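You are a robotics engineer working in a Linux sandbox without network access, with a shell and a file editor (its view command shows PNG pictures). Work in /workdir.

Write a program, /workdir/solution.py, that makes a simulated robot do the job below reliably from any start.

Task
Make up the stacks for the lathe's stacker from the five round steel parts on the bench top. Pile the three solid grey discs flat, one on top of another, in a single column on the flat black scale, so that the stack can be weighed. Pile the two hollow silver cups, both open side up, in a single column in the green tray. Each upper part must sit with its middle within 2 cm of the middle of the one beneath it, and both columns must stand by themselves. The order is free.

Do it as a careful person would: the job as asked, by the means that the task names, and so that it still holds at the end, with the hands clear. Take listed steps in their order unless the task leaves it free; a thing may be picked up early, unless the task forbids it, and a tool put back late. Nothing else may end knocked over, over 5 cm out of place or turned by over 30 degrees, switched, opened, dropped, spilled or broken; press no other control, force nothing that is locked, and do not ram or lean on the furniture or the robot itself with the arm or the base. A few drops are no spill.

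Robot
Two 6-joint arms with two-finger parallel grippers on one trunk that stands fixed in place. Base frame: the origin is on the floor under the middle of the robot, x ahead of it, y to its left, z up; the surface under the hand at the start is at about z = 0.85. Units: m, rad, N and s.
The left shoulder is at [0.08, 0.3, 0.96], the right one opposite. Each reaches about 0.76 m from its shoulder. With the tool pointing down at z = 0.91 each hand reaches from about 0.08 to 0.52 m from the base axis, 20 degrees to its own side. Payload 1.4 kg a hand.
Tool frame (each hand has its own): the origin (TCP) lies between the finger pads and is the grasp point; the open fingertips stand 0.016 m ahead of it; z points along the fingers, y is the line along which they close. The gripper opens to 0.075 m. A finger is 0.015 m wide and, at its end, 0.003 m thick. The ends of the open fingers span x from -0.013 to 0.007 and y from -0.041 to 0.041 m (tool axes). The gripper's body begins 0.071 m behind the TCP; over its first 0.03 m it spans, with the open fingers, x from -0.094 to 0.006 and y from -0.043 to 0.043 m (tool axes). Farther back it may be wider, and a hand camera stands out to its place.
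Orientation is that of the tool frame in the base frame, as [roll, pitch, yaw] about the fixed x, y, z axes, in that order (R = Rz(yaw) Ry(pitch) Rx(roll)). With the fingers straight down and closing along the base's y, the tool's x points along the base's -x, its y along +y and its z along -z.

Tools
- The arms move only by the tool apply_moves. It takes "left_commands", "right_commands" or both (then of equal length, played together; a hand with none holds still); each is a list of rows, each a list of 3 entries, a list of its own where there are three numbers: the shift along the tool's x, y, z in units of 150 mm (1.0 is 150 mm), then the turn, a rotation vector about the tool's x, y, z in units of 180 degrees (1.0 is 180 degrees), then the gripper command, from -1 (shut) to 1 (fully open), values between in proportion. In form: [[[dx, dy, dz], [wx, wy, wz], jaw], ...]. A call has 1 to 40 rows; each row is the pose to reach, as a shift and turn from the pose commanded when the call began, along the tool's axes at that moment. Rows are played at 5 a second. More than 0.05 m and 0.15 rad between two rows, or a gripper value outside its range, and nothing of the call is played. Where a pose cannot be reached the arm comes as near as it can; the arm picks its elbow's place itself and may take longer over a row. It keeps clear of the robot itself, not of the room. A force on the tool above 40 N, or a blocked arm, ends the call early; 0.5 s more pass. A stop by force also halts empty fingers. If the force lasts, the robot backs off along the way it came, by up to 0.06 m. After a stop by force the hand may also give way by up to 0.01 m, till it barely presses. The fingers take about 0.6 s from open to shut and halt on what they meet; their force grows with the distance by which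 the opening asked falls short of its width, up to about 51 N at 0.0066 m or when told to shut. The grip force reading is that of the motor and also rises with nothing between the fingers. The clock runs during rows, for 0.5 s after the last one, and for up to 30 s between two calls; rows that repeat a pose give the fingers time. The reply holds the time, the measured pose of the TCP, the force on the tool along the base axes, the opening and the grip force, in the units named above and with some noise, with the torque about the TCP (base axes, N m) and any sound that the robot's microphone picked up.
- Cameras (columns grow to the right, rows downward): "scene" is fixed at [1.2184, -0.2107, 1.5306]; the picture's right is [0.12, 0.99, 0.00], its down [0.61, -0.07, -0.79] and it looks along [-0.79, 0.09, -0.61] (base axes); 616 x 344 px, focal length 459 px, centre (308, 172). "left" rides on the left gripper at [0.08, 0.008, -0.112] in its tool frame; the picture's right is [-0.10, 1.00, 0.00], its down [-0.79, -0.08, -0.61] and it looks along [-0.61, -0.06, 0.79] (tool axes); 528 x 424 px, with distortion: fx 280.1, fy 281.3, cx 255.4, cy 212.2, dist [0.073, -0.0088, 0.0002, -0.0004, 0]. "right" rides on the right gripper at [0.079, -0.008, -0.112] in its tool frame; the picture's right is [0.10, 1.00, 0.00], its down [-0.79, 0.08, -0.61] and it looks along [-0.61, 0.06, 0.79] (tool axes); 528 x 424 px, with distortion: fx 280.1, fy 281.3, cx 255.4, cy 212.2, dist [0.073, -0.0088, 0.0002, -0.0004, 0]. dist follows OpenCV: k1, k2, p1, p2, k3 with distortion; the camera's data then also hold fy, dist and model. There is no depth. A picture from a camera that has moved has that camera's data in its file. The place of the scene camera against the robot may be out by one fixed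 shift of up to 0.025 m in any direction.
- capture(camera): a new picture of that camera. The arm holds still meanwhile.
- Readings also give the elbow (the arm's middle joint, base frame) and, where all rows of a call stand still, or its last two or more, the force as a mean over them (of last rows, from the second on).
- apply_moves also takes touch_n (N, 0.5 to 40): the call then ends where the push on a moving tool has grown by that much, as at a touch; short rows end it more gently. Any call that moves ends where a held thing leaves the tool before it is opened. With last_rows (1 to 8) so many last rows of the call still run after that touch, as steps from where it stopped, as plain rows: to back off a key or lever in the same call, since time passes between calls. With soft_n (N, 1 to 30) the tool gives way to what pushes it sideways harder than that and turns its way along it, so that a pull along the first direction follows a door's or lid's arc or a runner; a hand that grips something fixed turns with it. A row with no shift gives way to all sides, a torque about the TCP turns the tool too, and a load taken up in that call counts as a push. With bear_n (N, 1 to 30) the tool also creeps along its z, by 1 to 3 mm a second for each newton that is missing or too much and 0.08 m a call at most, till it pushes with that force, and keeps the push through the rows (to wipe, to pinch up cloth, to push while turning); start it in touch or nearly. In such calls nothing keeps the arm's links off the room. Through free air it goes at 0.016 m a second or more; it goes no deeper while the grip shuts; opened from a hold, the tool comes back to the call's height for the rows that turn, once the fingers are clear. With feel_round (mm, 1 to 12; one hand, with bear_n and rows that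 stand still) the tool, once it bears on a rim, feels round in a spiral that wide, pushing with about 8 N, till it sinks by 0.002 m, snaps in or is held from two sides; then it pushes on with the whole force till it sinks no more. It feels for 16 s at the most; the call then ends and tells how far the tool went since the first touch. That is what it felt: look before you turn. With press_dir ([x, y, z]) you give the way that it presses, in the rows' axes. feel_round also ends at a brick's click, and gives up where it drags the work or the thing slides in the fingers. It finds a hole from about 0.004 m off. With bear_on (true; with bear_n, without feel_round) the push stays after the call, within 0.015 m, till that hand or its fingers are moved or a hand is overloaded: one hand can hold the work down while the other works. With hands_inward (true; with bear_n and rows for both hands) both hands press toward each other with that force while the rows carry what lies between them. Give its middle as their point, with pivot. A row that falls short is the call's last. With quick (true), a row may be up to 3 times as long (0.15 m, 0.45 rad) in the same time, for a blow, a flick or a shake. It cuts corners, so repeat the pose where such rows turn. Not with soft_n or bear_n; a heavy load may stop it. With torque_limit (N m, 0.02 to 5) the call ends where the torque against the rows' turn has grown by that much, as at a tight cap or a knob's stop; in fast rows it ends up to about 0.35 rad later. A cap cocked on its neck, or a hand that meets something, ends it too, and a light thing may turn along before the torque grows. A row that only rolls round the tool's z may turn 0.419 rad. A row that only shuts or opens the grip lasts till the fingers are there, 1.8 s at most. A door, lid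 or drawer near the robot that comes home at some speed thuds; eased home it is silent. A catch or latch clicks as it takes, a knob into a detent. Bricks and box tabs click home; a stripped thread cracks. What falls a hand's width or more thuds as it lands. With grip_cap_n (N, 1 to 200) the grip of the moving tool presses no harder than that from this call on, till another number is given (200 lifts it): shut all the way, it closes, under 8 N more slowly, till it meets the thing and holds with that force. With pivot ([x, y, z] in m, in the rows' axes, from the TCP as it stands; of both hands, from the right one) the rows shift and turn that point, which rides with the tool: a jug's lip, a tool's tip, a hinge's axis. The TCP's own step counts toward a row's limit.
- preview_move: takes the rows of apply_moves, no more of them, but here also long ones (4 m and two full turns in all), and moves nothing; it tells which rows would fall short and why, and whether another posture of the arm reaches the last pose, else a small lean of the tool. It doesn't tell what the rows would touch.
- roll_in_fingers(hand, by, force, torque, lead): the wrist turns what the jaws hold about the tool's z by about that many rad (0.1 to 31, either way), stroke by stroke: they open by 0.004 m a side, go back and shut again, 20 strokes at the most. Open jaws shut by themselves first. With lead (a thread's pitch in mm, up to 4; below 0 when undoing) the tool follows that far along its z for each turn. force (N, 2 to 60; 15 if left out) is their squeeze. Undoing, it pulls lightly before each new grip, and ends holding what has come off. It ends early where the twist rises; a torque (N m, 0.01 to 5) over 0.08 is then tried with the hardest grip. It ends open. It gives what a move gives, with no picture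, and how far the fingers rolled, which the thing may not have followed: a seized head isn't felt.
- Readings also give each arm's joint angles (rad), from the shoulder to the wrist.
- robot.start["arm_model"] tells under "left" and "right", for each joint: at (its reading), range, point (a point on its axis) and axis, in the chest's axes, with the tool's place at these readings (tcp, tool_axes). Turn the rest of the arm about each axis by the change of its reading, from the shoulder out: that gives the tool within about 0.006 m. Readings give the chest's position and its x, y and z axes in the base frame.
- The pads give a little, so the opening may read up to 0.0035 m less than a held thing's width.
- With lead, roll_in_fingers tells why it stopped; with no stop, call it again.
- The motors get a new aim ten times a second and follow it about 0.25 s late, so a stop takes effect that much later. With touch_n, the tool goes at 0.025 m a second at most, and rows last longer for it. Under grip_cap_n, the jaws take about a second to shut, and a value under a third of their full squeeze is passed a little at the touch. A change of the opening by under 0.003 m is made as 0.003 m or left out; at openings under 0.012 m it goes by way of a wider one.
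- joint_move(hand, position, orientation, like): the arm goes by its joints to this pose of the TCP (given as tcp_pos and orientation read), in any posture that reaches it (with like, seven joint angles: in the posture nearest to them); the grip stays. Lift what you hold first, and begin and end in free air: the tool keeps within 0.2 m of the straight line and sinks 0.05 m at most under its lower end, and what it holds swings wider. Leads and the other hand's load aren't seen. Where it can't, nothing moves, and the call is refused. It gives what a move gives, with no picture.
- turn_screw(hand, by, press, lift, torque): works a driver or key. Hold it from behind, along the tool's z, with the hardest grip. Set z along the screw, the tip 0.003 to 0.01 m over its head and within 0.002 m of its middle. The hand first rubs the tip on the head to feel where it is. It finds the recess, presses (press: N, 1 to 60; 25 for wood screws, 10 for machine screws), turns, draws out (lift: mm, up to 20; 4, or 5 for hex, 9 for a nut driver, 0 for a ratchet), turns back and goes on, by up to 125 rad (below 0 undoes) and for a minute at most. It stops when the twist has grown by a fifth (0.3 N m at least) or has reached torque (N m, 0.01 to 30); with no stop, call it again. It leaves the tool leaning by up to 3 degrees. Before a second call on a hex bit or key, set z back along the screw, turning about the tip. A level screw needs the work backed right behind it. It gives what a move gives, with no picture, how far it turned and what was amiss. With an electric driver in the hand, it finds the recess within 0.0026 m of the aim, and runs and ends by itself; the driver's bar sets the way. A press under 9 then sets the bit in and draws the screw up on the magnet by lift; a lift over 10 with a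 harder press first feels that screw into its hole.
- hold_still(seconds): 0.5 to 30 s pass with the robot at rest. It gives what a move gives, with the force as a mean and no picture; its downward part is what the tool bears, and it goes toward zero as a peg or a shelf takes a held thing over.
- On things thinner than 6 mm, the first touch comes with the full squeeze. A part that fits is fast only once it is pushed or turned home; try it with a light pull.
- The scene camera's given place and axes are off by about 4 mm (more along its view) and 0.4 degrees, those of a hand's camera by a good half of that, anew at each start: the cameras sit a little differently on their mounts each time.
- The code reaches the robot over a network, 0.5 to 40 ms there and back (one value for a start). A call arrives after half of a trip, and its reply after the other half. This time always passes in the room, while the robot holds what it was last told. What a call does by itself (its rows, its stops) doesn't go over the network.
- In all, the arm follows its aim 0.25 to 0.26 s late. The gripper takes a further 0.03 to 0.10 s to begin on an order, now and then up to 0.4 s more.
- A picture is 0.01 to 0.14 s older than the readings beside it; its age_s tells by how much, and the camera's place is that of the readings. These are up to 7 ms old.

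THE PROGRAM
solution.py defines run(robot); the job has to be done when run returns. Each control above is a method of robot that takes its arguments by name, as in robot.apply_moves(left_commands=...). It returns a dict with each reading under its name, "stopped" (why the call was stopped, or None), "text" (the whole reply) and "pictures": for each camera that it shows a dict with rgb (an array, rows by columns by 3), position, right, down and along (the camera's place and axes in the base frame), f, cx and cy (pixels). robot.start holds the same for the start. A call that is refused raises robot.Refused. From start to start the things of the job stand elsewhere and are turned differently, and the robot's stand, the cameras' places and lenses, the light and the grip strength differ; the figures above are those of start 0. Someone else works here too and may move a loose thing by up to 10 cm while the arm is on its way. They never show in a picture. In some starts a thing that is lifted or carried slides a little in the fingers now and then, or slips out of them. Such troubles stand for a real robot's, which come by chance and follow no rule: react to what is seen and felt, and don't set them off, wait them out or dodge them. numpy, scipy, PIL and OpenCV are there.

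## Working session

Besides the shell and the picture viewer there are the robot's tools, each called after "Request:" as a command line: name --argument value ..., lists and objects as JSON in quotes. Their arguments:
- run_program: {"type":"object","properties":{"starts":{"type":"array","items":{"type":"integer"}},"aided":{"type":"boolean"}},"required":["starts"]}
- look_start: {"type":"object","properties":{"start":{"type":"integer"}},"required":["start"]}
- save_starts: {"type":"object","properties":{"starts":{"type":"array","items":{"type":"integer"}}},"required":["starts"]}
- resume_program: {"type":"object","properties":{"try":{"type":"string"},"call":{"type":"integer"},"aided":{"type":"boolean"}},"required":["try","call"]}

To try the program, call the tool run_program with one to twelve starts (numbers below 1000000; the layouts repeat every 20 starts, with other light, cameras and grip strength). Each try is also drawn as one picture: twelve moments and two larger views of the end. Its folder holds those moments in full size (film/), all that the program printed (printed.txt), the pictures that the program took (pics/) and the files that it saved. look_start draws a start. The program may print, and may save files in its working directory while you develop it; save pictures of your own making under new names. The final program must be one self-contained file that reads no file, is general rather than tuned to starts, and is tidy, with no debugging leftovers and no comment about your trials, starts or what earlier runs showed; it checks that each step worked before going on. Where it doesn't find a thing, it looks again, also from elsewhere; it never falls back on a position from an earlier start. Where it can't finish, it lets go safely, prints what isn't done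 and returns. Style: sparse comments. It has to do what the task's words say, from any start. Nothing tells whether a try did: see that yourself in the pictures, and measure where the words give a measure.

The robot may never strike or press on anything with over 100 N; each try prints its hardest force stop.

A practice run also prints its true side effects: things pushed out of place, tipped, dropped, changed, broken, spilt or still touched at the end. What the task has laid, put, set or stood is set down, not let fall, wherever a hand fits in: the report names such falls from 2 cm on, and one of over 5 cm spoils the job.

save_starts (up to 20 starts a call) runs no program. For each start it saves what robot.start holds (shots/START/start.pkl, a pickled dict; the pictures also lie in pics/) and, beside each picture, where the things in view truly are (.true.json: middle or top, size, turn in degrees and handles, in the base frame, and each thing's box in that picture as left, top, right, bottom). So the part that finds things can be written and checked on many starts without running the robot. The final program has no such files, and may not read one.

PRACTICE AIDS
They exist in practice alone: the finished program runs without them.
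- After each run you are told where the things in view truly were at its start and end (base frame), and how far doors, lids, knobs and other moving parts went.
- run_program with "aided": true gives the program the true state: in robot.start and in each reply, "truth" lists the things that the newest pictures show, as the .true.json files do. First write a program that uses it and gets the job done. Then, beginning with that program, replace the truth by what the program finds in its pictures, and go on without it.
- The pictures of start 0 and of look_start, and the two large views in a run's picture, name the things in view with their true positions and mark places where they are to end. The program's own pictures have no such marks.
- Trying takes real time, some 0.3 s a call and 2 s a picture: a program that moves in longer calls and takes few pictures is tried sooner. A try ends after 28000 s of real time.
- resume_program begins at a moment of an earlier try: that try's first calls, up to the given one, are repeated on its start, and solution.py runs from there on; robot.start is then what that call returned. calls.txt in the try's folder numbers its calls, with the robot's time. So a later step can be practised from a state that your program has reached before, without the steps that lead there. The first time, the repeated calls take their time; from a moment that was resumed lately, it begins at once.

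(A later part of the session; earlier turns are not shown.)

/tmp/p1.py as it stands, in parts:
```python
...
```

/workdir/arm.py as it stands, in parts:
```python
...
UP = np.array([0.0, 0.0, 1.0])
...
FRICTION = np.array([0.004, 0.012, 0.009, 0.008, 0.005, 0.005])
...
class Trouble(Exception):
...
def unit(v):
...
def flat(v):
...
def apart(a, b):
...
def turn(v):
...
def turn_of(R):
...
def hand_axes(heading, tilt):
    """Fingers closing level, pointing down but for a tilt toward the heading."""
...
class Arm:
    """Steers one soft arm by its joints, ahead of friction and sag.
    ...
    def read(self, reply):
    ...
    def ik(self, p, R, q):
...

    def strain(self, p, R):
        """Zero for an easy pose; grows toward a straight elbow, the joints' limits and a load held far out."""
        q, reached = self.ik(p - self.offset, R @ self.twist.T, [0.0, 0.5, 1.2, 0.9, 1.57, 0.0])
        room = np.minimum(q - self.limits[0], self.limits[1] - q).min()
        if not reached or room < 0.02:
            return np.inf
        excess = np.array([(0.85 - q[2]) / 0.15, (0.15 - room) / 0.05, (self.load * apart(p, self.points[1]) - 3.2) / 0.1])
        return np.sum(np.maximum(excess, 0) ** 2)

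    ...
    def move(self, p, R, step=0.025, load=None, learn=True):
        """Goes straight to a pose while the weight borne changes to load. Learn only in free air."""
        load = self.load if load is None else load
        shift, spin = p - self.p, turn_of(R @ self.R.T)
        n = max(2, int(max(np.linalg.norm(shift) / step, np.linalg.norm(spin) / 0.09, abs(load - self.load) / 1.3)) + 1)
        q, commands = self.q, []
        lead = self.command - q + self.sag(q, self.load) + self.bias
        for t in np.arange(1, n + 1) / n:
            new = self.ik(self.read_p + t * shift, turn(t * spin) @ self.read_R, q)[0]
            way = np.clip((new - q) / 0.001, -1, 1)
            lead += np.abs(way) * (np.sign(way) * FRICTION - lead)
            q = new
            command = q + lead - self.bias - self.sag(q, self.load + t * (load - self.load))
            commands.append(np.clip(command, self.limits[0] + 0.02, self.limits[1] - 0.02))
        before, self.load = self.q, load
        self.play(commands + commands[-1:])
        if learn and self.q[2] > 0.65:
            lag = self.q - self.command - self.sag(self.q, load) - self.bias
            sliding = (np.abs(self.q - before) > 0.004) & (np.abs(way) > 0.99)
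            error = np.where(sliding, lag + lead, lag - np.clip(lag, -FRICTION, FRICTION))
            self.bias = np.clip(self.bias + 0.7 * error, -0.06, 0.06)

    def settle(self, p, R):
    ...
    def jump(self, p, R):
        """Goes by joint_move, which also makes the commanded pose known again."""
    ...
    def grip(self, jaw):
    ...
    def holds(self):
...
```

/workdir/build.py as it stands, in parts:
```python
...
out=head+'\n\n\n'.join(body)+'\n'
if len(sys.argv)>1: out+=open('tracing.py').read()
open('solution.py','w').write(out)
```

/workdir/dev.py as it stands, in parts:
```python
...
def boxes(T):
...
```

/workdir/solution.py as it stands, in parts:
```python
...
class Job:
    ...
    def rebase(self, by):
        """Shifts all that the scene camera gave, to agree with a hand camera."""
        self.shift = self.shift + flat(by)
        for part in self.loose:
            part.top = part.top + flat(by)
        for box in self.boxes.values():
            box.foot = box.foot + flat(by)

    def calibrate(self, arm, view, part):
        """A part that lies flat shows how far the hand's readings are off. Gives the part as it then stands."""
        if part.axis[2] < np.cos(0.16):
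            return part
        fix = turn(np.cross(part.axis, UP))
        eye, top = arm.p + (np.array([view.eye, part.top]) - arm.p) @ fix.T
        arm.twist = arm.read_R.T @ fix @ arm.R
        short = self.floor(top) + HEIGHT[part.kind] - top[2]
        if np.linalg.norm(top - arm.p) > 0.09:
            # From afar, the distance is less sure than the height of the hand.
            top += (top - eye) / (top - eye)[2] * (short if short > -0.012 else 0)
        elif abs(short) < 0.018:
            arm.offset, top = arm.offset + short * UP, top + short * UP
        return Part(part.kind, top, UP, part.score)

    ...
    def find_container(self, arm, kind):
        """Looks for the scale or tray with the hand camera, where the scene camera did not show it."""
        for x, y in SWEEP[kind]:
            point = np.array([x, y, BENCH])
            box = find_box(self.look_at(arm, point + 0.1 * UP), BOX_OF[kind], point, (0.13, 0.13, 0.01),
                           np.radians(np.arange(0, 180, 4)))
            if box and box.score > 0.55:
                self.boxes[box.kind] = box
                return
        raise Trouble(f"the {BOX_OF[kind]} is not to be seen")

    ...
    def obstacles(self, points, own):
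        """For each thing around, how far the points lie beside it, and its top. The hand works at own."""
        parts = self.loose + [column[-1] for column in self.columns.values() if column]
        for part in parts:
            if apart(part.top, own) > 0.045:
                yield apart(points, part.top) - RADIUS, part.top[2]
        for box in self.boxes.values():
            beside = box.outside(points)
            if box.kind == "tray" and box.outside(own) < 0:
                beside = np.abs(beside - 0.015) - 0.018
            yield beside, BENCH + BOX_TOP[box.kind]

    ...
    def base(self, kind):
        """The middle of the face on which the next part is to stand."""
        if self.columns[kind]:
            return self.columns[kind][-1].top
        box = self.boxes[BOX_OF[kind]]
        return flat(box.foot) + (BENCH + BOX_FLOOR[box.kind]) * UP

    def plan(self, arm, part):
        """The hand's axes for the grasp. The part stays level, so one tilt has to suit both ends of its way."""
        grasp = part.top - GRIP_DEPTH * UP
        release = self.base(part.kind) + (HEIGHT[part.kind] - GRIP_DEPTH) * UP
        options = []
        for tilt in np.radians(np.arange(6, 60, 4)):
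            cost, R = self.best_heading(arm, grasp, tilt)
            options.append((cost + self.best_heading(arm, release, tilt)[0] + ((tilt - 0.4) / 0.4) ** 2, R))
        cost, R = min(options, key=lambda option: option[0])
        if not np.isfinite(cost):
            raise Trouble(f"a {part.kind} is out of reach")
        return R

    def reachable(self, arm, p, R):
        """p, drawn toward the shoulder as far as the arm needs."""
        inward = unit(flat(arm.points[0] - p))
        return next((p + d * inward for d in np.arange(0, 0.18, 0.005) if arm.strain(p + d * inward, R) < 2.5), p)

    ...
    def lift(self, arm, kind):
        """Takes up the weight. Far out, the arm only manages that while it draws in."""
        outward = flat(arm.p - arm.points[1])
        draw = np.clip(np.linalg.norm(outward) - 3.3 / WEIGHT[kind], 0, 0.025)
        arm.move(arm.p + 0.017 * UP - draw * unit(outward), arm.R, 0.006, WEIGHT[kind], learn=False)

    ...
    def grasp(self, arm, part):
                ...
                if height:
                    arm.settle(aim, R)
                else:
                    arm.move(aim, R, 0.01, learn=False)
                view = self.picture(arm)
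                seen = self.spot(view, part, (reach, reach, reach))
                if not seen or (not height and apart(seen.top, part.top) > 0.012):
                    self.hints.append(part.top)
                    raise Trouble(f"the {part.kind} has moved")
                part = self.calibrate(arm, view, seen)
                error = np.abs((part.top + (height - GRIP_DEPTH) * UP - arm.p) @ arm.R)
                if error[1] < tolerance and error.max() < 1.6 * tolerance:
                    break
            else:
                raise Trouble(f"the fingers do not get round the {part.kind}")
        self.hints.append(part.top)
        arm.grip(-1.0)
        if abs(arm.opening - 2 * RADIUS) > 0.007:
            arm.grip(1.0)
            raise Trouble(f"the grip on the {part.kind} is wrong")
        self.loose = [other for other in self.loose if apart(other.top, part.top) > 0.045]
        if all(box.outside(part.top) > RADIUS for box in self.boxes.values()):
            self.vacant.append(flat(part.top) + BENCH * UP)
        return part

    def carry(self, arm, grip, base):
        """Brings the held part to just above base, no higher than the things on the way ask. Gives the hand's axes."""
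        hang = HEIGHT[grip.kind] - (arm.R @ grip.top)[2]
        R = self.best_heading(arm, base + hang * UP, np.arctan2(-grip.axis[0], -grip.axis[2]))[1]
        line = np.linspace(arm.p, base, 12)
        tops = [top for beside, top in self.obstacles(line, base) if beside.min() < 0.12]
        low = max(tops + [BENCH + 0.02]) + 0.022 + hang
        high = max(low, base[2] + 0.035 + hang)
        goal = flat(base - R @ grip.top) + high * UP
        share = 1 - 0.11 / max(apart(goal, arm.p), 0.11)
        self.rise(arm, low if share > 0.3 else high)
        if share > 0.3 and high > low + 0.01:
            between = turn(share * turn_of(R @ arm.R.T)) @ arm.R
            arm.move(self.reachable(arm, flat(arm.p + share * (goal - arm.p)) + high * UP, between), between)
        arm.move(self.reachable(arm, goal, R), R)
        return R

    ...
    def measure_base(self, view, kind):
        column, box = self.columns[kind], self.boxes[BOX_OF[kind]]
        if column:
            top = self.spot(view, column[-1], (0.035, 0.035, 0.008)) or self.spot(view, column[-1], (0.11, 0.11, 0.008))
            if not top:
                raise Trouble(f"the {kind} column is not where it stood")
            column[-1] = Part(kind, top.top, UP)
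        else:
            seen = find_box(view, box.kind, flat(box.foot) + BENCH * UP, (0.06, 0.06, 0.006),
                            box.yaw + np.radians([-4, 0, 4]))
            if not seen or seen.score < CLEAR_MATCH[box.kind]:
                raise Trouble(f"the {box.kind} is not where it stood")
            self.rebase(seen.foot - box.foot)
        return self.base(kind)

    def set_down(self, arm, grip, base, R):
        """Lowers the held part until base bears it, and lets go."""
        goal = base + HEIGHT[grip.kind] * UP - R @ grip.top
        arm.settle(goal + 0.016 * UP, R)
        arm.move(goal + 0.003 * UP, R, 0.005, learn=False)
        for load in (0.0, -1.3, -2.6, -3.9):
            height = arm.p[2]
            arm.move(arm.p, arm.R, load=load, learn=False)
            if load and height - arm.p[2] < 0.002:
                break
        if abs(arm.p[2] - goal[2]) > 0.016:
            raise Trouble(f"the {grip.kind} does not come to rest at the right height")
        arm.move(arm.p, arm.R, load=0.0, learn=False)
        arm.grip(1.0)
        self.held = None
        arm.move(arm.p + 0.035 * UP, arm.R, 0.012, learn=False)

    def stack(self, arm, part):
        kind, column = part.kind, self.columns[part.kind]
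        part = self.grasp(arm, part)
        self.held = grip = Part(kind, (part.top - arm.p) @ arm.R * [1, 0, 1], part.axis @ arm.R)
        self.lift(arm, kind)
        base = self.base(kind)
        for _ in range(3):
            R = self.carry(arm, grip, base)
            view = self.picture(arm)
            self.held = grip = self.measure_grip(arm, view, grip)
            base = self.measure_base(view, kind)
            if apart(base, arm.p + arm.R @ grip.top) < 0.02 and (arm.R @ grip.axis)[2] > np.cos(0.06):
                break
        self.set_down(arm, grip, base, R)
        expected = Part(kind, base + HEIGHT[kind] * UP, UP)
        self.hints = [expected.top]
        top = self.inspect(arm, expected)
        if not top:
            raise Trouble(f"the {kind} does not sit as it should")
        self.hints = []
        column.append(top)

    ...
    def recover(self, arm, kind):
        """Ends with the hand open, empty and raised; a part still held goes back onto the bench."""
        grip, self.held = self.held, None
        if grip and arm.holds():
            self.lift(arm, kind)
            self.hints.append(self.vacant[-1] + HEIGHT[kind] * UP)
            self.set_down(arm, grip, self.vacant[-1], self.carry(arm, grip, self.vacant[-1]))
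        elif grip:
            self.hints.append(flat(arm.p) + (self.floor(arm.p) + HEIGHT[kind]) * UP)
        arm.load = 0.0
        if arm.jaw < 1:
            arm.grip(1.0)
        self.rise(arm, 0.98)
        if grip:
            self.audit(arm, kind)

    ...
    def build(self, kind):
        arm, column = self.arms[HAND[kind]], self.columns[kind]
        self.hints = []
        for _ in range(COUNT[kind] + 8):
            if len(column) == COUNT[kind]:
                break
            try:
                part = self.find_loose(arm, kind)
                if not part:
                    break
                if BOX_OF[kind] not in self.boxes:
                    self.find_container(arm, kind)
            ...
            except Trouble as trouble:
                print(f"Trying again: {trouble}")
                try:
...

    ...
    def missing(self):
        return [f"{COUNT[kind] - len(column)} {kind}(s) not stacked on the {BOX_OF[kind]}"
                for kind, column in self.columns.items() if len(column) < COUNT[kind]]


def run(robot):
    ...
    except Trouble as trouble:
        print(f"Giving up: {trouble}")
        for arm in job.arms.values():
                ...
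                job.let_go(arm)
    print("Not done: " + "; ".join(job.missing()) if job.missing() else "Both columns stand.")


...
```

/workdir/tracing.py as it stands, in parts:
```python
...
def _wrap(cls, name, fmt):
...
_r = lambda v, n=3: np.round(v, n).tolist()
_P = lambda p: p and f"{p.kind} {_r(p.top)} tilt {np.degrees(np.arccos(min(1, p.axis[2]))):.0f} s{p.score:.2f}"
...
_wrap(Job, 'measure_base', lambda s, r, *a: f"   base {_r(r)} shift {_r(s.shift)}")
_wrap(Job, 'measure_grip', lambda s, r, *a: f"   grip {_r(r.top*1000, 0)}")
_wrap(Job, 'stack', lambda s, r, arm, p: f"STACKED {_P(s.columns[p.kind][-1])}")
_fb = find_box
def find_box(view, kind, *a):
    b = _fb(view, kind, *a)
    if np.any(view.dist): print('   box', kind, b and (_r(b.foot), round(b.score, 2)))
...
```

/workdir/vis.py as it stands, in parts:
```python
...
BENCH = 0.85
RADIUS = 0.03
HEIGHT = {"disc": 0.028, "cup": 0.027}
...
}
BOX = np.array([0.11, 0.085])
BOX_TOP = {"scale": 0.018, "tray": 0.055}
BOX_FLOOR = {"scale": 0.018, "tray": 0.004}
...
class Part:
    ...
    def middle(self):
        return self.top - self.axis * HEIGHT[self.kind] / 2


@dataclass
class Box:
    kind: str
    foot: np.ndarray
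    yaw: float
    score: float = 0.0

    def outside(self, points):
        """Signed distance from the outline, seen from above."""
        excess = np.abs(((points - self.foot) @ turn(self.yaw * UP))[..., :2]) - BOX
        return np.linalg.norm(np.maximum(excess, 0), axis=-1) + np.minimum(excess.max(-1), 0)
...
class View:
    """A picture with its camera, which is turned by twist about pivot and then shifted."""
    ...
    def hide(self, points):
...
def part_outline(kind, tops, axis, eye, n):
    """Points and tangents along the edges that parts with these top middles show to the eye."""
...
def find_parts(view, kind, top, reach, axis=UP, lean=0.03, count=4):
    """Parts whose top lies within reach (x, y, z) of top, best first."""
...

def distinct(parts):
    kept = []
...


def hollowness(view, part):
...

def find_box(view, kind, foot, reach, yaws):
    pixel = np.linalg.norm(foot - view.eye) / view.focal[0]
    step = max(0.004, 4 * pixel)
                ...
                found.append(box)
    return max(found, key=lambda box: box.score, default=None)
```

View /workdir/v/t.png

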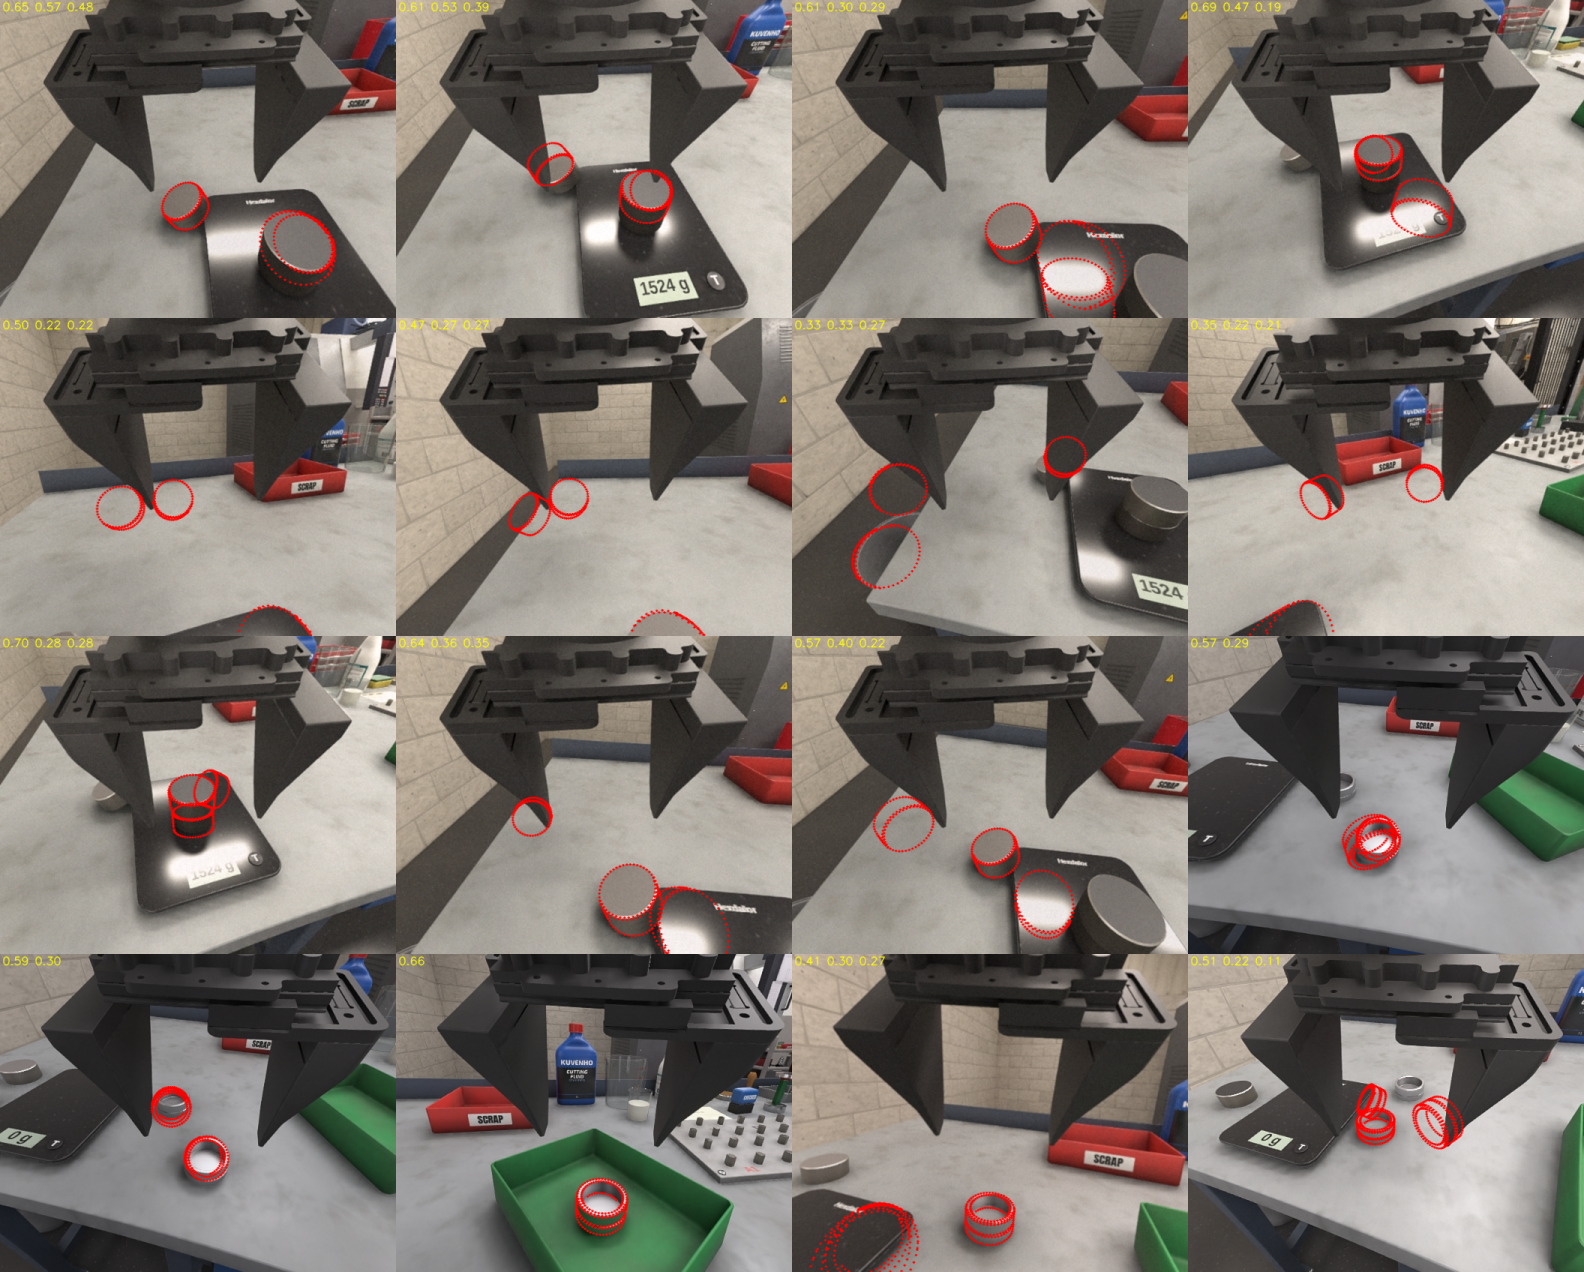

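```bash
cd /workdir && cp job.py /tmp/job_012.py && cp arm.py /tmp/arm_012.py && python - <<'E'
import re
def sub(f,a,b):
    s=open(f).read(); assert s.count(a)==1,(f,a,s.count(a)); open(f,'w').write(s.replace(a,b))
sub('arm.py','(0.85 - q[2]) / 0.15','(0.85 - q[2]) / 0.1')
sub('arm.py','''        n = max(2, int(max(np.linalg.norm(shift) / step, np.linalg.norm(spin) / 0.09, abs(load - self.load) / 1.3)) + 1)
''','''        goal, reached = self.ik(self.read_p + shift, turn(spin) @ self.read_R, self.q)
        if not reached or goal[2] < min(0.45, self.q[2] - 0.02):
            raise Trouble("a pose is out of reach")
        angle = max(np.linalg.norm(spin), np.abs(goal - self.q).max())
        n = 2 + int(1.4 * max(np.linalg.norm(shift) / step, angle / 0.09, abs(load - self.load) / 1.3))
''')
sub('arm.py','for t in np.arange(1, n + 1) / n:','for t in np.sin(np.arange(1, n + 1) / n * np.pi / 2) ** 2:')
sub('arm.py','(np.abs(self.q - before) > 0.004) & (np.abs(way) > 0.99)','(np.abs(self.q - before) > 0.004) & (lead * np.sign(way) > 0.9 * FRICTION)')

sub('vis.py','''        return self.top - self.axis * HEIGHT[self.kind] / 2
''','''        return self.top - self.axis * HEIGHT[self.kind] / 2

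    @property
    def lean(self):
        return np.arccos(min(self.axis[2], 1.0))

    @property
    def lowest(self):
        return self.middle[2] - HEIGHT[self.kind] / 2 * abs(self.axis[2]) - RADIUS * np.sin(self.lean)

    def moved(self, p, R):
        return Part(self.kind, p + R @ self.top, R @ self.axis, self.score)
''')
sub('vis.py','def find_box(view, kind, foot, reach, yaws):\n','def find_box(view, kind, foot, reach, yaws, trust=0.0):\n    """The best match, less trust for each metre that it lies from foot."""\n')
sub('vis.py','key=lambda box: box.score, default=None)','key=lambda box: box.score - trust * apart(box.foot, foot), default=None)')
E
python - <<'E'
import pickle,numpy as np
st=pickle.load(open('/workdir/shots/0/start.pkl','rb'))
print(st['arm_model']['left']['range'])
E
cat /tmp/e1.py | head -40; grep -h -B1 STACKED runs/012_*/trace.txt | grep spot | sed 's/.* d //' | tr '\n' ' '
```

```text
[[-2.58309, 3.01942], [-1.53589, 2.05949], [0.0, 0.0], [0.03491, 3.05433], [-1.53589, 1.53589], [0.03491, 3.10669], [-2.05949, 2.05949]]
import sys,re,glob,pickle; sys.path.insert(0,'/workdir')
from dev import *
from multiprocessing import Pool
def one(run):
    st,L=pickle.load(open(f'{run}/log.pkl','rb'))
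    class Rb: start=st
    arms={h:Arm(Rb,h) for h in('left','right')}; out=[]
    for n,cam,last,r in L:
        if cam=='scene': continue
        a=arms[cam]; a.read(last); v=View(r['pictures'][cam])
        P=[x for x in parts(r['truth'])]
        if not P: continue
        kind,top,t=min(P,key=lambda x:np.linalg.norm(x[1]-a.p)-.05*(x[1][2]-.878)/.028*0)
        # topmost of a column
        kind,top,t=max([x for x in P if apart(x[1],top)<.02],key=lambda x:x[1][2])
        if t['tilt']>5: continue
        d=np.linalg.norm(top-a.p)
        if d>.2: continue
        F=find_parts(v,kind,top,(.025,.025,.03),lean=.1,count=8)
        if not F or F[0].score<.42: continue
        f=F[0]
        out.append(dict(run=run,n=n,hand=cam,q=a.q.copy(),p=a.p.copy(),R=a.R.copy(),held=a.opening<.065,kind=kind,true=top,tilt=t['tilt'],seen=f.top,axis=f.axis,score=f.score,d=d))
    return out
if __name__=='__main__':
    runs=sorted(glob.glob('runs/012_*'))+['runs/006_start23']
    D=sum(Pool(2).map(one,runs),[]); pickle.dump(D,open('/tmp/D.pkl','wb')); print(len(D))
[-2.0, -4.0, 2.0] [-2.0, -2.0, 1.0] [-8.0, 6.0, -9.0] [-4.0, 2.0, -2.0] [-2.0, -0.0, -11.0] [4.0, -6.0, -1.0] [1.0, -8.0, -1.0] [-6.0, 1.0, 6.0] [-5.0, 2.0, 1.0] [-6.0, -2.0, -3.0] [-2.0, 6.0, -6.0] [-2.0, 6.0, -2.0] [-2.0, 0.0, 1.0] [-4.0, 2.0, -4.0] [-6.0, 2.0, -2.0] [-3.0, 1.0, 1.0] [-1.0, -1.0, -3.0] [-2.0, 0.0, 2.0] [-4.0, -1.0, 4.0] [-5.0, -2.0, -3.0] [-4.0, -3.0, -4.0] [3.0, -5.0, -2.0] [-1.0, -2.0, -0.0] [-2.0, 1.0, 2.0] [-2.0, 4.0, -0.0] [-4.0, 1.0, -4.0] [-2.0, -4.0, -1.0] [-4.0, 0.0, 10.0] [-1.0, -2.0, -1.0] [-3.0, 2.0, -3.0] [-3.0, -2.0, -12.0] [1.0, -0.0, -5.0] [-0.0, -3.0, -3.0] [-5.0, -6.0, 1.0] [-7.0, -1.0, 0.0] [-6.0, 0.0, -3.0] [1.0, -5.0, 2.0] [-0.0, -4.0, -5.0] [-0.0, 2.0, -0.0] [-2.0, 6.0, -2.0] [-2.0, 6.0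, -2.0] [1.0, 4.0, -6.0] [-2.0, 4.0, -5.0] [-4.0, -2.0, 3.0] [-6.0, 2.0, -2.0] [-5.0, -1.0, -2.0] [-2.0, -4.0, -4.0] [-3.0, -5.0, 0.0] [-1.0, 4.0, 3.0] [-4.0, 5.0, -2.0] [-2.0, 1.0, -6.0] [-3.0, 1.0, -2.0] [0.0, 3.0, 4.0] [-1.0, 4.0, 2.0] [-3.0, 3.0, -3.0] [-4.0, 5.0, -2.0] [-1.0, 4.0, -3.0] [-1.0, 5.0, -0.0] [1.0, -1.0, 3.0] [-2.0, 1.0, -1.0] [-5.0, -0.0, 1.0] 
```

```bash
cd /workdir && cat > job.py <<'E'
from contextlib import suppress
from vis import *

COUNT = {"cup": 2, "disc": 3}
WEIGHT = {"cup": 2.8, "disc": 6.1}
HAND = {"cup": "right", "disc": "left"}
BOX_OF = {"cup": "tray", "disc": "scale"}
FAIR_MATCH = {"cup": 0.32, "disc": 0.4, "tray": 0.28, "scale": 0.35}
SURE_MATCH = {"cup": 0.42, "disc": 0.5}
SWEEP = {"cup": [(0.45, -0.05), (0.66, -0.08), (0.68, -0.26), (0.45, -0.24), (0.45, -0.44), (0.66, -0.46), (0.5, 0.12)],
         "disc": [(0.45, 0.22), (0.66, 0.2), (0.68, 0.38), (0.45, 0.42), (0.45, 0.02), (0.64, 0.02), (0.45, -0.15)]}
# Outer edges of the open hand and its camera, in tool axes.
HAND_EDGES = [[(0.007, 0.041, 0.016), (0.005, 0.047, -0.015), (0.0, 0.066, -0.071)],
              [(-0.013, 0.041, 0.016), (-0.025, 0.047, -0.015), (-0.094, 0.066, -0.071)],
              [(0.0, 0.02, -0.075), (0.03, 0.005, -0.115), (0.095, 0.015, -0.107)]]
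HAND_POINTS = np.vstack([np.linspace(a, b, 8) * [1, side, 1] for side in (-1, 1)
                         for edge in HAND_EDGES for a, b in zip(edge, edge[1:])])
GRIP_DEPTH = 0.003
TILTS = (-0.35, 1.02)


def grip_point(part):
    return part.top - GRIP_DEPTH * part.axis


def level_tilt(grip):
    """The tilt of the hand at which the held part is level, and the nearest that the hand can take."""
    tilt = np.arctan2(-grip.axis[0], -grip.axis[2])
    return tilt, np.clip(tilt, *TILTS)


class Job:
    def __init__(self, robot):
        self.robot = robot
        self.arms = {name: Arm(robot, name) for name in ("left", "right")}
        self.columns = {kind: [] for kind in COUNT}
        self.boxes, self.loose, self.hints, self.mishaps, self.vacant = {}, [], [], [], []
        self.shift, self.held = np.zeros(3), None

    # Seeing

    def picture(self, arm):
        picture = self.robot.capture(camera=arm.name)["pictures"][arm.name]
        return View(picture, arm.offset, arm.read_p, arm.R @ arm.read_R.T)

    def spot(self, view, part, reach, lean=0.03):
        found = find_parts(view, part.kind, part.top, reach, part.axis, lean, 6)
        return next((seen for seen in found if seen.score > FAIR_MATCH[part.kind]), None)

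    def floor(self, point):
        levels = [BENCH + BOX_FLOOR[box.kind] for box in self.boxes.values() if box.outside(point) < 0]
        levels += [part.top[2] for column in self.columns.values() for part in column if apart(part.top, point) < RADIUS]
        return max(levels, default=BENCH)

    def survey(self):
        """Maps the bench with the scene camera."""
        for arm in self.arms.values():
            self.park(arm)
        view = View(self.robot.capture(camera="scene")["pictures"]["scene"], self.shift)
        middle, reach = np.array([0.56, 0.0, BENCH]), (0.24, 0.58, 0.002)
        for kind in BOX_TOP:
            box = find_box(view, kind, middle, reach, np.radians(np.arange(0, 180, 6)))
            if box and box.score > 0.42:
                self.boxes[kind] = box
        stacked = [part.top for column in self.columns.values() for part in column]
        self.loose = []
        for part in find_parts(view, "disc", middle + HEIGHT["disc"] * UP, reach, lean=0.01, count=16):
            ray = (part.top - view.eye) / (part.top - view.eye)[2]
            if part.score > 0.36 and all(apart(top, part.top + ray * (top - part.top)[2]) > 0.055 for top in stacked):
                part.kind = "cup" if hollowness(view, part) > 0.11 else "disc"
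                part.top += ray * (self.floor(part.top) - BENCH)
                if all(abs(box.outside(part.top)) > 0.022 for box in self.boxes.values()):
                    self.loose.append(part)
        best = self.loose[:sum(COUNT.values()) - len(stacked)]
        if best and best[-1].score > 0.4 and len(best) + len(stacked) == sum(COUNT.values()):
            for rank, part in enumerate(sorted(best, key=lambda part: -hollowness(view, part))):
                part.kind = "cup" if rank + len(self.columns["cup"]) < COUNT["cup"] else "disc"

    def rebase(self, by):
        """Shifts all that the scene camera gave, to agree with a hand camera."""
        self.shift = self.shift + flat(by)
        for part in self.loose:
            part.top = part.top + flat(by)
        for box in self.boxes.values():
            box.foot = box.foot + flat(by)

    def calibrate(self, arm, view, part):
        """A part that lies flat shows how far the hand's readings are off. Gives the part as it then stands."""
        twist, before, first = np.cross(part.axis @ arm.R, arm.read_R[2]), arm.R, not arm.offset.any()
        if part.lean > 0.19 or np.linalg.norm(twist) > 0.17:
            return part
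        arm.twist = turn(twist if first else (twist + turn_of(arm.twist)) / 2)
        eye, top = arm.p + (np.array([view.eye, part.top]) - arm.p) @ before @ arm.R.T
        short = self.floor(top) + HEIGHT[part.kind] - top[2]
        if np.linalg.norm(top - arm.p) > 0.09:
            # From afar, the distance is less sure than the height of the hand.
            top += (top - eye) / (top - eye)[2] * (short if short > -0.012 else 0)
        elif abs(arm.offset[2] + short) < 0.03 and (first or abs(short) < 0.022):
            arm.offset, top = arm.offset + short * UP, top + short * UP
        return Part(part.kind, top, UP, part.score)

    def look_at(self, arm, point, swing=0.0):
        heading = arm.bearing(point) + swing
        ahead = np.array([np.cos(heading), np.sin(heading), 0])
        poses = [(point + 0.12 * UP - back * ahead, hand_axes(heading, tilt))
                 for back in (0.08, 0.13, 0.2) for tilt in np.radians([14, 22, 30, 38])]
        p, R = next((pose for pose in poses if arm.strain(*pose) < 1), poses[5])
        arm.move(self.reachable(arm, p, R), R, 0.035)
        return self.picture(arm)

    def is_loose(self, view, part):
        stacked = any(apart(part.top, column[-1].top) < 0.04 and part.top[2] < column[-1].top[2] + 0.014
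                      for column in self.columns.values() if column)
        return not stacked and (hollowness(view, part) > 0.12) == (part.kind == "cup")

    def fallen_near(self, arm, view, kind, point):
        """Searches for a part in any attitude; it has to show alike from a second side."""
        guesses = [part for axis in ATTITUDES if axis @ unit(view.eye - point) > 0.15
                   for part in find_parts(view, kind, resting(kind, point, axis), (0.11, 0.11, 0.02), axis, 0.2, 4)
                   if part.score > FAIR_MATCH[kind] and self.is_loose(view, part)]
        for swing in (0.6, -0.6) if guesses else ():
            other = self.look_at(arm, point, swing)
            pairs = [(part, self.spot(other, part, (0.015, 0.015, 0.015))) for part in guesses]
            alike = [(min(part.score, seen.score) - 0.1 * min(part.lean, 0.5), part) for part, seen in pairs
                     if seen and seen.axis @ part.axis > np.cos(0.2) and self.is_loose(other, seen)]
            if alike:
                return max(alike, key=lambda pair: pair[0])[1]
        return None

    def loose_near(self, arm, kind, point):
        view = self.look_at(arm, point)
        parts = [part for part in find_parts(view, kind, point, (0.11, 0.11, 0.03), lean=0.06, count=10)
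                 if part.score > SURE_MATCH[kind] and self.is_loose(view, part)]
        if parts:
            return self.calibrate(arm, view, min(parts, key=lambda part: apart(part.top, point)))
        return self.fallen_near(arm, view, kind, point)

    def places_to_look(self, arm, kind):
        while self.hints:
            yield self.hints.pop()
        self.survey()
        likely = [part for part in self.loose if part.kind == kind][:COUNT[kind] - len(self.columns[kind])]
        yield from sorted((part.top for part in likely), key=lambda top: apart(top, arm.points[0]))
        yield from reversed(self.mishaps)
        yield from [part.top for part in self.loose if not any(part is other for other in likely)]
        yield from (np.array([x, y, BENCH + HEIGHT[kind]]) for x, y in SWEEP[kind])

    def find_loose(self, arm, kind):
        for point in filter(arm.covers, self.places_to_look(arm, kind)):
            part = self.loose_near(arm, kind, point)
            if part and apart(part.top, point) > 0.05:
                part = self.loose_near(arm, kind, part.top)
            if part:
                return part
        return None

    def find_container(self, arm, kind):
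        """Looks for the scale or tray with the hand camera, where the scene camera did not show it."""
        for x, y in SWEEP[kind]:
            point = np.array([x, y, BENCH])
            box = find_box(self.look_at(arm, point + 0.1 * UP), BOX_OF[kind], point, (0.13, 0.13, 0.01),
                           np.radians(np.arange(0, 180, 4)))
            if box and box.score > 0.5:
                self.boxes[box.kind] = box
                return
        raise Trouble(f"the {BOX_OF[kind]} is not to be seen")

    # Planning

    def obstacles(self, points, own):
        """For each thing around, how far the points lie beside it, and its top. The hand works at own."""
        parts = self.loose + [column[-1] for column in self.columns.values() if column]
        for part in parts:
            if apart(part.top, own) > 0.045:
                yield apart(points, part.top) - RADIUS, part.top[2]
        for box in self.boxes.values():
            beside = box.outside(points)
            if box.kind == "tray" and box.outside(own) < 0:
                beside = np.abs(beside - 0.015) - 0.018
            yield beside, BENCH + BOX_TOP[box.kind]

    def clearance(self, p, R):
        points = p + HAND_POINTS @ R.T + 0.008 * (HAND_POINTS[:, 2:] > -0.03) * UP
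        gap = points[:, 2].min() - BENCH
        for beside, top in self.obstacles(points, p):
            above = points[:, 2] - top
            outside = np.hypot(np.maximum(beside, 0), np.maximum(above, 0))
            gap = min(gap, (outside + np.minimum(np.maximum(beside, above), 0)).min())
        return gap

    def best_heading(self, arm, p, tilt, axis=UP):
        """The cost and the axes of the best way to hold the hand at p, with this tilt against the axis."""
        bearing, options = arm.bearing(p), []
        frame = turn(np.arccos(min(axis[2], 1.0)) * unit(np.cross(UP, axis) + 1e-9))
        for swing in np.radians(np.arange(-180, 180, 15)):
            R = frame @ hand_axes(bearing + swing, tilt)
            askew = np.arccos(min(R[:, 1] @ hand_axes(bearing, 0)[:, 1], 1.0))
            if askew < 1.6:
                options.append(((max(0.0, 0.016 - self.clearance(p, R)) / 0.004) ** 2 + (askew / 0.6) ** 2, R))
        best = (np.inf, hand_axes(bearing, tilt))
        for cost, R in sorted(options, key=lambda option: option[0]):
            if cost < best[0]:
                best = min(best, (cost + arm.strain(p + 0.045 * UP, R), R), key=lambda option: option[0])
        return best

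    def base(self, kind):
        """The middle of the face on which the next part is to stand."""
        if self.columns[kind]:
            return self.columns[kind][-1].top
        box = self.boxes[BOX_OF[kind]]
        return flat(box.foot) + (BENCH + BOX_FLOOR[box.kind]) * UP

    def plan(self, arm, part):
        """The hand's axes for the grasp. One tilt against the part has to suit both ends of its way."""
        release = self.base(part.kind) + (HEIGHT[part.kind] - GRIP_DEPTH) * UP
        options = []
        for tilt in np.radians(np.arange(-42, 83, 4) if part.lean > 0.19 else np.arange(6, 60, 4)):
            cost, R = self.best_heading(arm, grip_point(part), tilt, part.axis)
            cost += min(self.best_heading(arm, release, tilt)[0] if TILTS[0] < tilt < TILTS[1] else np.inf, 40)
            options.append((cost + ((tilt - 0.4) / 0.4) ** 2, R))
        cost, R = min(options, key=lambda option: option[0])
        if not np.isfinite(cost):
            raise Trouble(f"a {part.kind} is out of reach")
        return R

    def reachable(self, arm, p, R):
        """p, drawn toward the shoulder as far as the arm needs."""
        inward = unit(flat(arm.points[0] - p))
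        return next((p + d * inward for d in np.arange(0, 0.18, 0.005) if arm.strain(p + d * inward, R) < 5), p)

    # Acting

    def rise(self, arm, height, learn=True):
        if arm.p[2] < height - 0.01:
            arm.move(self.reachable(arm, flat(arm.p) + height * UP, arm.R), arm.R, 0.012, learn=learn)

    def lift(self, arm, kind):
        """Takes up the weight. Far out, the arm only manages that while it draws in."""
        outward = flat(arm.p - arm.points[1])
        draw = np.clip(np.linalg.norm(outward) - 3.3 / WEIGHT[kind], 0, 0.025)
        arm.move(arm.p + 0.017 * UP - draw * unit(outward), arm.R, 0.006, WEIGHT[kind], learn=False)

    def park(self, arm):
        home = np.array([0.24, 0.32 if arm.name == "left" else -0.32, 1.04])
        if np.linalg.norm(arm.read_p - home) > 0.03:
            self.rise(arm, 0.99)
            arm.move(home, hand_axes(0, 0.25), 0.035, learn=False)
            arm.jump(home, hand_axes(0, 0.25))

    def approach(self, arm, part):
        """Brings the open fingers round the part, steering by the hand camera. Gives the part as last seen."""
        R = self.plan(arm, part)
        for height, tolerance, reach in ((0.042 + RADIUS * np.sin(part.lean), 0.006, 0.025), (0.0, 0.004, 0.008)):
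            for _ in range(4):
                if height and (arm.strain(grip_point(part) + height * UP, R) > 9 or abs(R[:, 1] @ part.axis) > 0.1):
                    R = self.plan(arm, part)
                above = height * (UP - R[2, 1] * R[:, 1])
                if height:
                    arm.settle(grip_point(part) + above, R)
                else:
                    arm.move(grip_point(part), R, 0.01, learn=False)
                view = self.picture(arm)
                seen = self.spot(view, part, (reach, reach, reach))
                if not seen or (not height and apart(seen.top, part.top) > 0.012):
                    self.hints.append(part.top)
                    raise Trouble(f"the {part.kind} has moved")
                part = self.calibrate(arm, view, seen)
                error = np.abs((grip_point(part) + above - arm.p) @ arm.R)
                if error[1] < tolerance and error.max() < 1.6 * tolerance:
                    break
            else:
                raise Trouble(f"the fingers do not get round the {part.kind}")
        return part

    def grasp(self, arm, part):
        mapped = min(self.loose, key=lambda other: apart(other.top, part.top), default=None)
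        if mapped and apart(mapped.top - self.shift, part.top) < 0.04 and part.lean < 0.19:
            self.rebase(part.top - mapped.top)
        part = self.approach(arm, part)
        self.hints.append(part.top)
        arm.grip(-1.0)
        if abs(arm.opening - 2 * RADIUS) > 0.007:
            arm.grip(1.0)
            raise Trouble(f"the grip on the {part.kind} is wrong")
        self.loose = [other for other in self.loose if apart(other.top, part.top) > 0.045]
        if all(box.outside(part.top) > RADIUS for box in self.boxes.values()):
            self.vacant.append(flat(part.top) + BENCH * UP)
        self.held = Part(part.kind, (part.top - arm.p) @ arm.R * [1, 0, 1], unit(part.axis @ arm.R * [1, 0, 1]))

    def carry(self, arm, base):
        """Brings the held part to just above base, no higher than the things on the way ask. Gives the hand's axes."""
        hang = arm.p[2] - self.held.moved(arm.p, arm.R).lowest
        R = self.best_heading(arm, base + hang * UP, level_tilt(self.held)[1])[1]
        line = np.linspace(arm.p, base, 12)
        tops = [top for beside, top in self.obstacles(line, base) if beside.min() < 0.12]
        low = max(tops + [BENCH + 0.02]) + 0.022 + hang
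        high = max(low, base[2] + 0.035 + hang)
        goal = flat(base - R @ self.held.middle) + high * UP
        share = 1 - 0.11 / max(apart(goal, arm.p), 0.11)
        self.rise(arm, low if share > 0.3 else high)
        if share > 0.3 and high > low + 0.01:
            between = turn(share * turn_of(R @ arm.R.T)) @ arm.R
            arm.move(self.reachable(arm, flat(arm.p + share * (goal - arm.p)) + high * UP, between), between)
        arm.move(self.reachable(arm, goal, R), R)
        return R

    def measure_grip(self, arm, view):
        """Finds where the held part sits now, in tool axes, and blanks it out of the view."""
        held = self.held.moved(arm.p, arm.R)
        held = self.spot(view, held, (0.012, 0.012, 0.012), 0.1) or held
        view.hide(part_outline(held.kind, held.top, held.axis, view.eye, 24)[0])
        self.held = held.moved(-arm.p @ arm.R, arm.R.T)
        return held

    def measure_base(self, view, kind):
        column, box = self.columns[kind], self.boxes[BOX_OF[kind]]
        if column:
            top = self.spot(view, column[-1], (0.035, 0.035, 0.008)) or self.spot(view, column[-1], (0.11, 0.11, 0.008))
            if not top:
                raise Trouble(f"the {kind} column is not where it stood")
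            column[-1] = Part(kind, top.top, UP)
        else:
            seen = find_box(view, box.kind, flat(box.foot) + BENCH * UP, (0.06, 0.06, 0.006),
                            box.yaw + np.radians([-4, 0, 4]), trust=4.0)
            if not seen or seen.score < FAIR_MATCH[box.kind]:
                raise Trouble(f"the {box.kind} is not where it stood")
            self.rebase(seen.foot - box.foot)
        return self.base(kind)

    def set_down(self, arm, base, R):
        """Lowers the held part until base bears it, and lets go."""
        held = self.held.moved(0, R)
        goal = base - flat(held.middle) - held.lowest * UP
        arm.settle(goal + 0.016 * UP, R)
        arm.move(goal + 0.003 * UP, R, 0.005, learn=False)
        for load in (0.0, -1.3, -2.6, -3.9):
            height = arm.p[2]
            arm.move(arm.p, arm.R, load=load, learn=False)
            if load and height - arm.p[2] < 0.002:
                break
        if abs(arm.p[2] - goal[2]) > 0.016:
            raise Trouble(f"the {held.kind} does not come to rest at the right height")
        arm.move(arm.p, arm.R, load=0.0, learn=False)
        arm.grip(1.0)
        self.held = None
        self.rise(arm, arm.p[2] + 0.042, learn=False)

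    def stack(self, arm, part):
        kind = part.kind
        self.grasp(arm, part)
        self.lift(arm, kind)
        base = self.base(kind)
        for _ in range(3):
            if np.ptp(level_tilt(self.held)) > 0.1:
                raise Trouble(f"the {kind} has to be laid flat first")
            R = self.carry(arm, base)
            view = self.picture(arm)
            held = self.measure_grip(arm, view)
            base = self.measure_base(view, kind)
            if apart(base, held.middle) < 0.02 and held.lean < 0.06:
                break
        self.set_down(arm, base, R)
        top = base + HEIGHT[kind] * UP
        self.hints = [top]
        seen = self.spot(self.picture(arm), Part(kind, top, UP), (0.025, 0.025, 0.012))
        if not seen or np.linalg.norm(seen.top - top) > 0.014 or seen.lean > 0.14:
            raise Trouble(f"the {kind} does not sit as it should")
        self.hints = []
        self.columns[kind].append(Part(kind, seen.top, UP))

    def audit(self, arm, kind):
        """Strikes from the column's record what no longer stands in its place."""
        column = self.columns[kind]
        view = self.look_at(arm, column[-1].top) if column else None
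        while column:
            seen = self.spot(view, column[-1], (0.03, 0.03, 0.035))
            if seen and seen.top[2] > column[-1].top[2] + 0.016:
                self.hints.append(seen.top)
                break
            if seen and np.abs(seen.top - column[-1].top).max() < 0.016 and seen.lean < 0.14:
                break
            self.hints.append(column.pop().top)

    def put_back(self, arm):
        tilt = level_tilt(self.held)[1]
        place = min(self.vacant[::-1] or [flat(arm.p) + self.floor(arm.p) * UP],
                    key=lambda place: self.best_heading(arm, place + 0.025 * UP, tilt)[0])
        if arm.load < 1:
            self.lift(arm, self.held.kind)
        self.set_down(arm, place, self.carry(arm, place))

    def recover(self, arm, kind):
        """Ends with the hand open, empty and raised; a part still held goes back onto the bench."""
        was_held = self.held
        if was_held and arm.holds():
            self.hints = []
            self.put_back(arm)
        elif was_held:
            self.mishaps.append(flat(arm.p) + (self.floor(arm.p) + HEIGHT[kind]) * UP)
            self.hints.append(self.mishaps[-1])
        self.let_go(arm)
        if was_held:
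            self.audit(arm, kind)

    def let_go(self, arm):
        if arm.holds():
            arm.move(flat(arm.p) + (self.floor(arm.p) + 0.02) * UP, arm.R, 0.006, 0.0, learn=False)
        arm.load, self.held = 0.0, None
        if arm.jaw < 1:
            arm.grip(1.0)
        self.rise(arm, 0.98)

    def build(self, kind):
        arm, column = self.arms[HAND[kind]], self.columns[kind]
        for _ in range(COUNT[kind] + 10):
            if len(column) == COUNT[kind]:
                break
            try:
                part = self.find_loose(arm, kind)
                if not part:
                    break
                if BOX_OF[kind] in self.boxes:
                    self.stack(arm, part)
                else:
                    self.hints.append(part.top)
                    self.find_container(arm, kind)
            except Trouble as trouble:
                print(f"Trying again: {trouble}")
                try:
                    self.recover(arm, kind)
                except Trouble:
                    self.let_go(arm)
        self.hints = []
        self.park(arm)

    def verify(self):
        """Looks at both columns again, and for parts left on the bench."""
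        self.survey()
        for kind, column in self.columns.items():
            arm = self.arms[HAND[kind]]
            self.audit(arm, kind)
            left = [part.top for part in self.loose if part.score > 0.42 and arm.covers(part.top)]
            if len(column) == COUNT[kind] and any(self.loose_near(arm, kind, top) for top in left):
                column.pop()
            self.mishaps, self.hints = self.mishaps + self.hints, []
            self.park(arm)

    def work(self):
        for arm in self.arms.values():
            arm.move(arm.p + 0.09 * UP, arm.R, 0.02, learn=False)
            self.park(arm)
        for _ in range(3):
            for kind in COUNT:
                self.build(kind)
            self.verify()
            if not self.missing():
                break

    def missing(self):
        return [f"{COUNT[kind] - len(column)} {kind}(s) not stacked on the {BOX_OF[kind]}"
                for kind, column in self.columns.items() if len(column) < COUNT[kind]]


def run(robot):
    job = Job(robot)
    try:
        job.work()
    except Trouble as trouble:
        print(f"Giving up: {trouble}")
        for arm in job.arms.values():
            with suppress(Trouble):
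                job.let_go(arm)
    print("Not done: " + "; ".join(job.missing()) if job.missing() else "Both columns stand.")
E
python - <<'E'
def sub(f,a,b):
    s=open(f).read(); assert s.count(a)==1,(f,a,s.count(a)); open(f,'w').write(s.replace(a,b))
sub('arm.py','''    def strain(self''','''    def covers(self, p):
        return apart(p, self.points[0]) < 0.76 and abs(self.bearing(p)) < 1.1

    def strain(self''')
sub('vis.py','''BOX = np''','''ATTITUDES = [turn(2 * np.pi * i / n * UP) @ turn([0, lean, 0]) @ UP
             for lean, n in ((0, 1), (0.42, 6), (0.92, 8), (1.5, 10)) for i in range(n)]
BOX = np''')
sub('vis.py','''def distinct(parts):''','''def resting(kind, point, axis):
    """The top of a part at point that lies on the bench, or a little above it, with this axis."""
    part = Part(kind, flat(point), axis)
    return part.top + HEIGHT[kind] / 2 * flat(axis) + (BENCH + 0.012 - part.lowest) * UP


def distinct(parts):''')
sub('tracing.py','''"   grip {_r(r.top*1000, 0)}"''','''"   grip {_r(s.held.top*1000, 0)} lean {np.degrees(r.lean):.0f}"''')
sub('tracing.py','''_fb = find_box
def find_box(view, kind, *a):
    b = _fb(view, kind, *a)''','''_wrap(Job, 'fallen_near', lambda s, r, *a: f"  fallen {_P(r)}")
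_fb = find_box
def find_box(view, kind, *a, **k):
    b = _fb(view, kind, *a, **k)''')
E
python /tmp/p1.py
```

```text
s0 c34(0,0) 14/18 | c46(0,0) 15/20 | d30(0,0) 16/16 | d34(0,0) 16/44 | d50(0,0) 17/73 2.5
s2 c34(0,0) 14/9 | c42(0,0) 15/16 | d30(0,0) 16/16 | d34(-0,0) 16/44 | d38(0,0) 16/72 2.2
s3 c22(0,0) 14/19 | c22(0,0) 14/39 | d22(0,0) 16/16 | d26(0,0) 16/44 | d34(0,0) 16/72 1.5
s4 c22(0,0) 14/19 | c42(0,0) 15/16 | d22(0,0) 16/16 | d30(15,0) 16/44 | d30(0,0) 16/72 1.2
s5 c22(0,0) 14/19 | c38(0,0) 15/26 | d30(0,0) 16/16 | d34(-0,0) 16/44 | d54(0,0) 11/67 1.9
s6 c30(0,0) 14/18 | c38(0,0) 15/26 | d26(0,0) 16/16 | d30(0,0) 16/44 | d38(0,0) 16/72 2.0
s7 c22(0,0) 14/19 | c50(0,-60) 16/16 | d30(0,-0) 16/16 | d34(0,-0) 16/44 | d46(0,-0) 17/73 2.4
s8 c42(-0,-30) 15/7 | c42(0,0) 15/16 | d30(0,-0) 16/16 | d34(0,-0) 16/44 | d38(0,-0) 16/72 2.2
s9 c30(0,0) 14/18 | c42(0,0) 15/16 | d22(0,-0) 16/16 | d26(0,-0) 16/44 | d30(0,-0) 16/72 1.6
s10 c22(0,0) 14/19 | c42(0,0) 15/16 | d30(0,0) 16/16 | d34(0,0) 16/44 | d50(0,0) 17/73 1.9
s11 c22(0,0) 14/19 | c30(0,0) 14/36 | d22(0,0) 16/16 | d26(0,0) 16/44 | d42(0,0) 16/72 1.6
s12 c26(15,0) 14/19 | c50(0,-30) 16/19 | d22(0,0) 16/16 | d26(0,0) 16/44 | d38(0,0) 16/72 2.0
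s13 c22(0,0) 14/19 | c34(0,0) 14/35 | d22(0,0) 16/16 | d22(0,0) 16/44 | d38(0,0) 16/72 1.7
s14 c26(15,0) 14/19 | c46(0,45) 15/19 | d22(0,0) 16/16 | d26(0,0) 16/44 | d50(0,0) 17/73 1.9
s15 c22(0,0) 14/19 | c42(0,0) 15/16 | d22(-30,0) 16/16 | d30(0,0) 14/44 | d22(-0,0) 16/72 1.2
s16 c22(0,-0) 14/19 | c42(15,-0) 15/16 | d22(0,0) 16/16 | d22(0,0) 16/44 | d42(0,0) 16/72 1.5
s17 c38(0,0) 15/-1 | c42(0,0) 15/16 | d26(-0,0) 16/16 | d26(0,0) 16/44 | d34(0,0) 16/72 2.1
s18 c14(30,-0) 14/19 | c26(45,-0) 14/46 | d22(0,0) 16/16 | d30(0,0) 16/44 | d30(0,0) 16/72 1.4
s19 c22(0,0) 14/19 | c38(0,0) 15/34 | d30(-0,0) 15/16 | d30(0,0) 16/44 | d50(0,0) 17/73 1.8/workdir/job.py:197: RuntimeWarning: invalid value encountered in arccos
  askew = np.arccos(min(R[:, 1] @ hand_axes(bearing, 0)[:, 1], 1.0))
```

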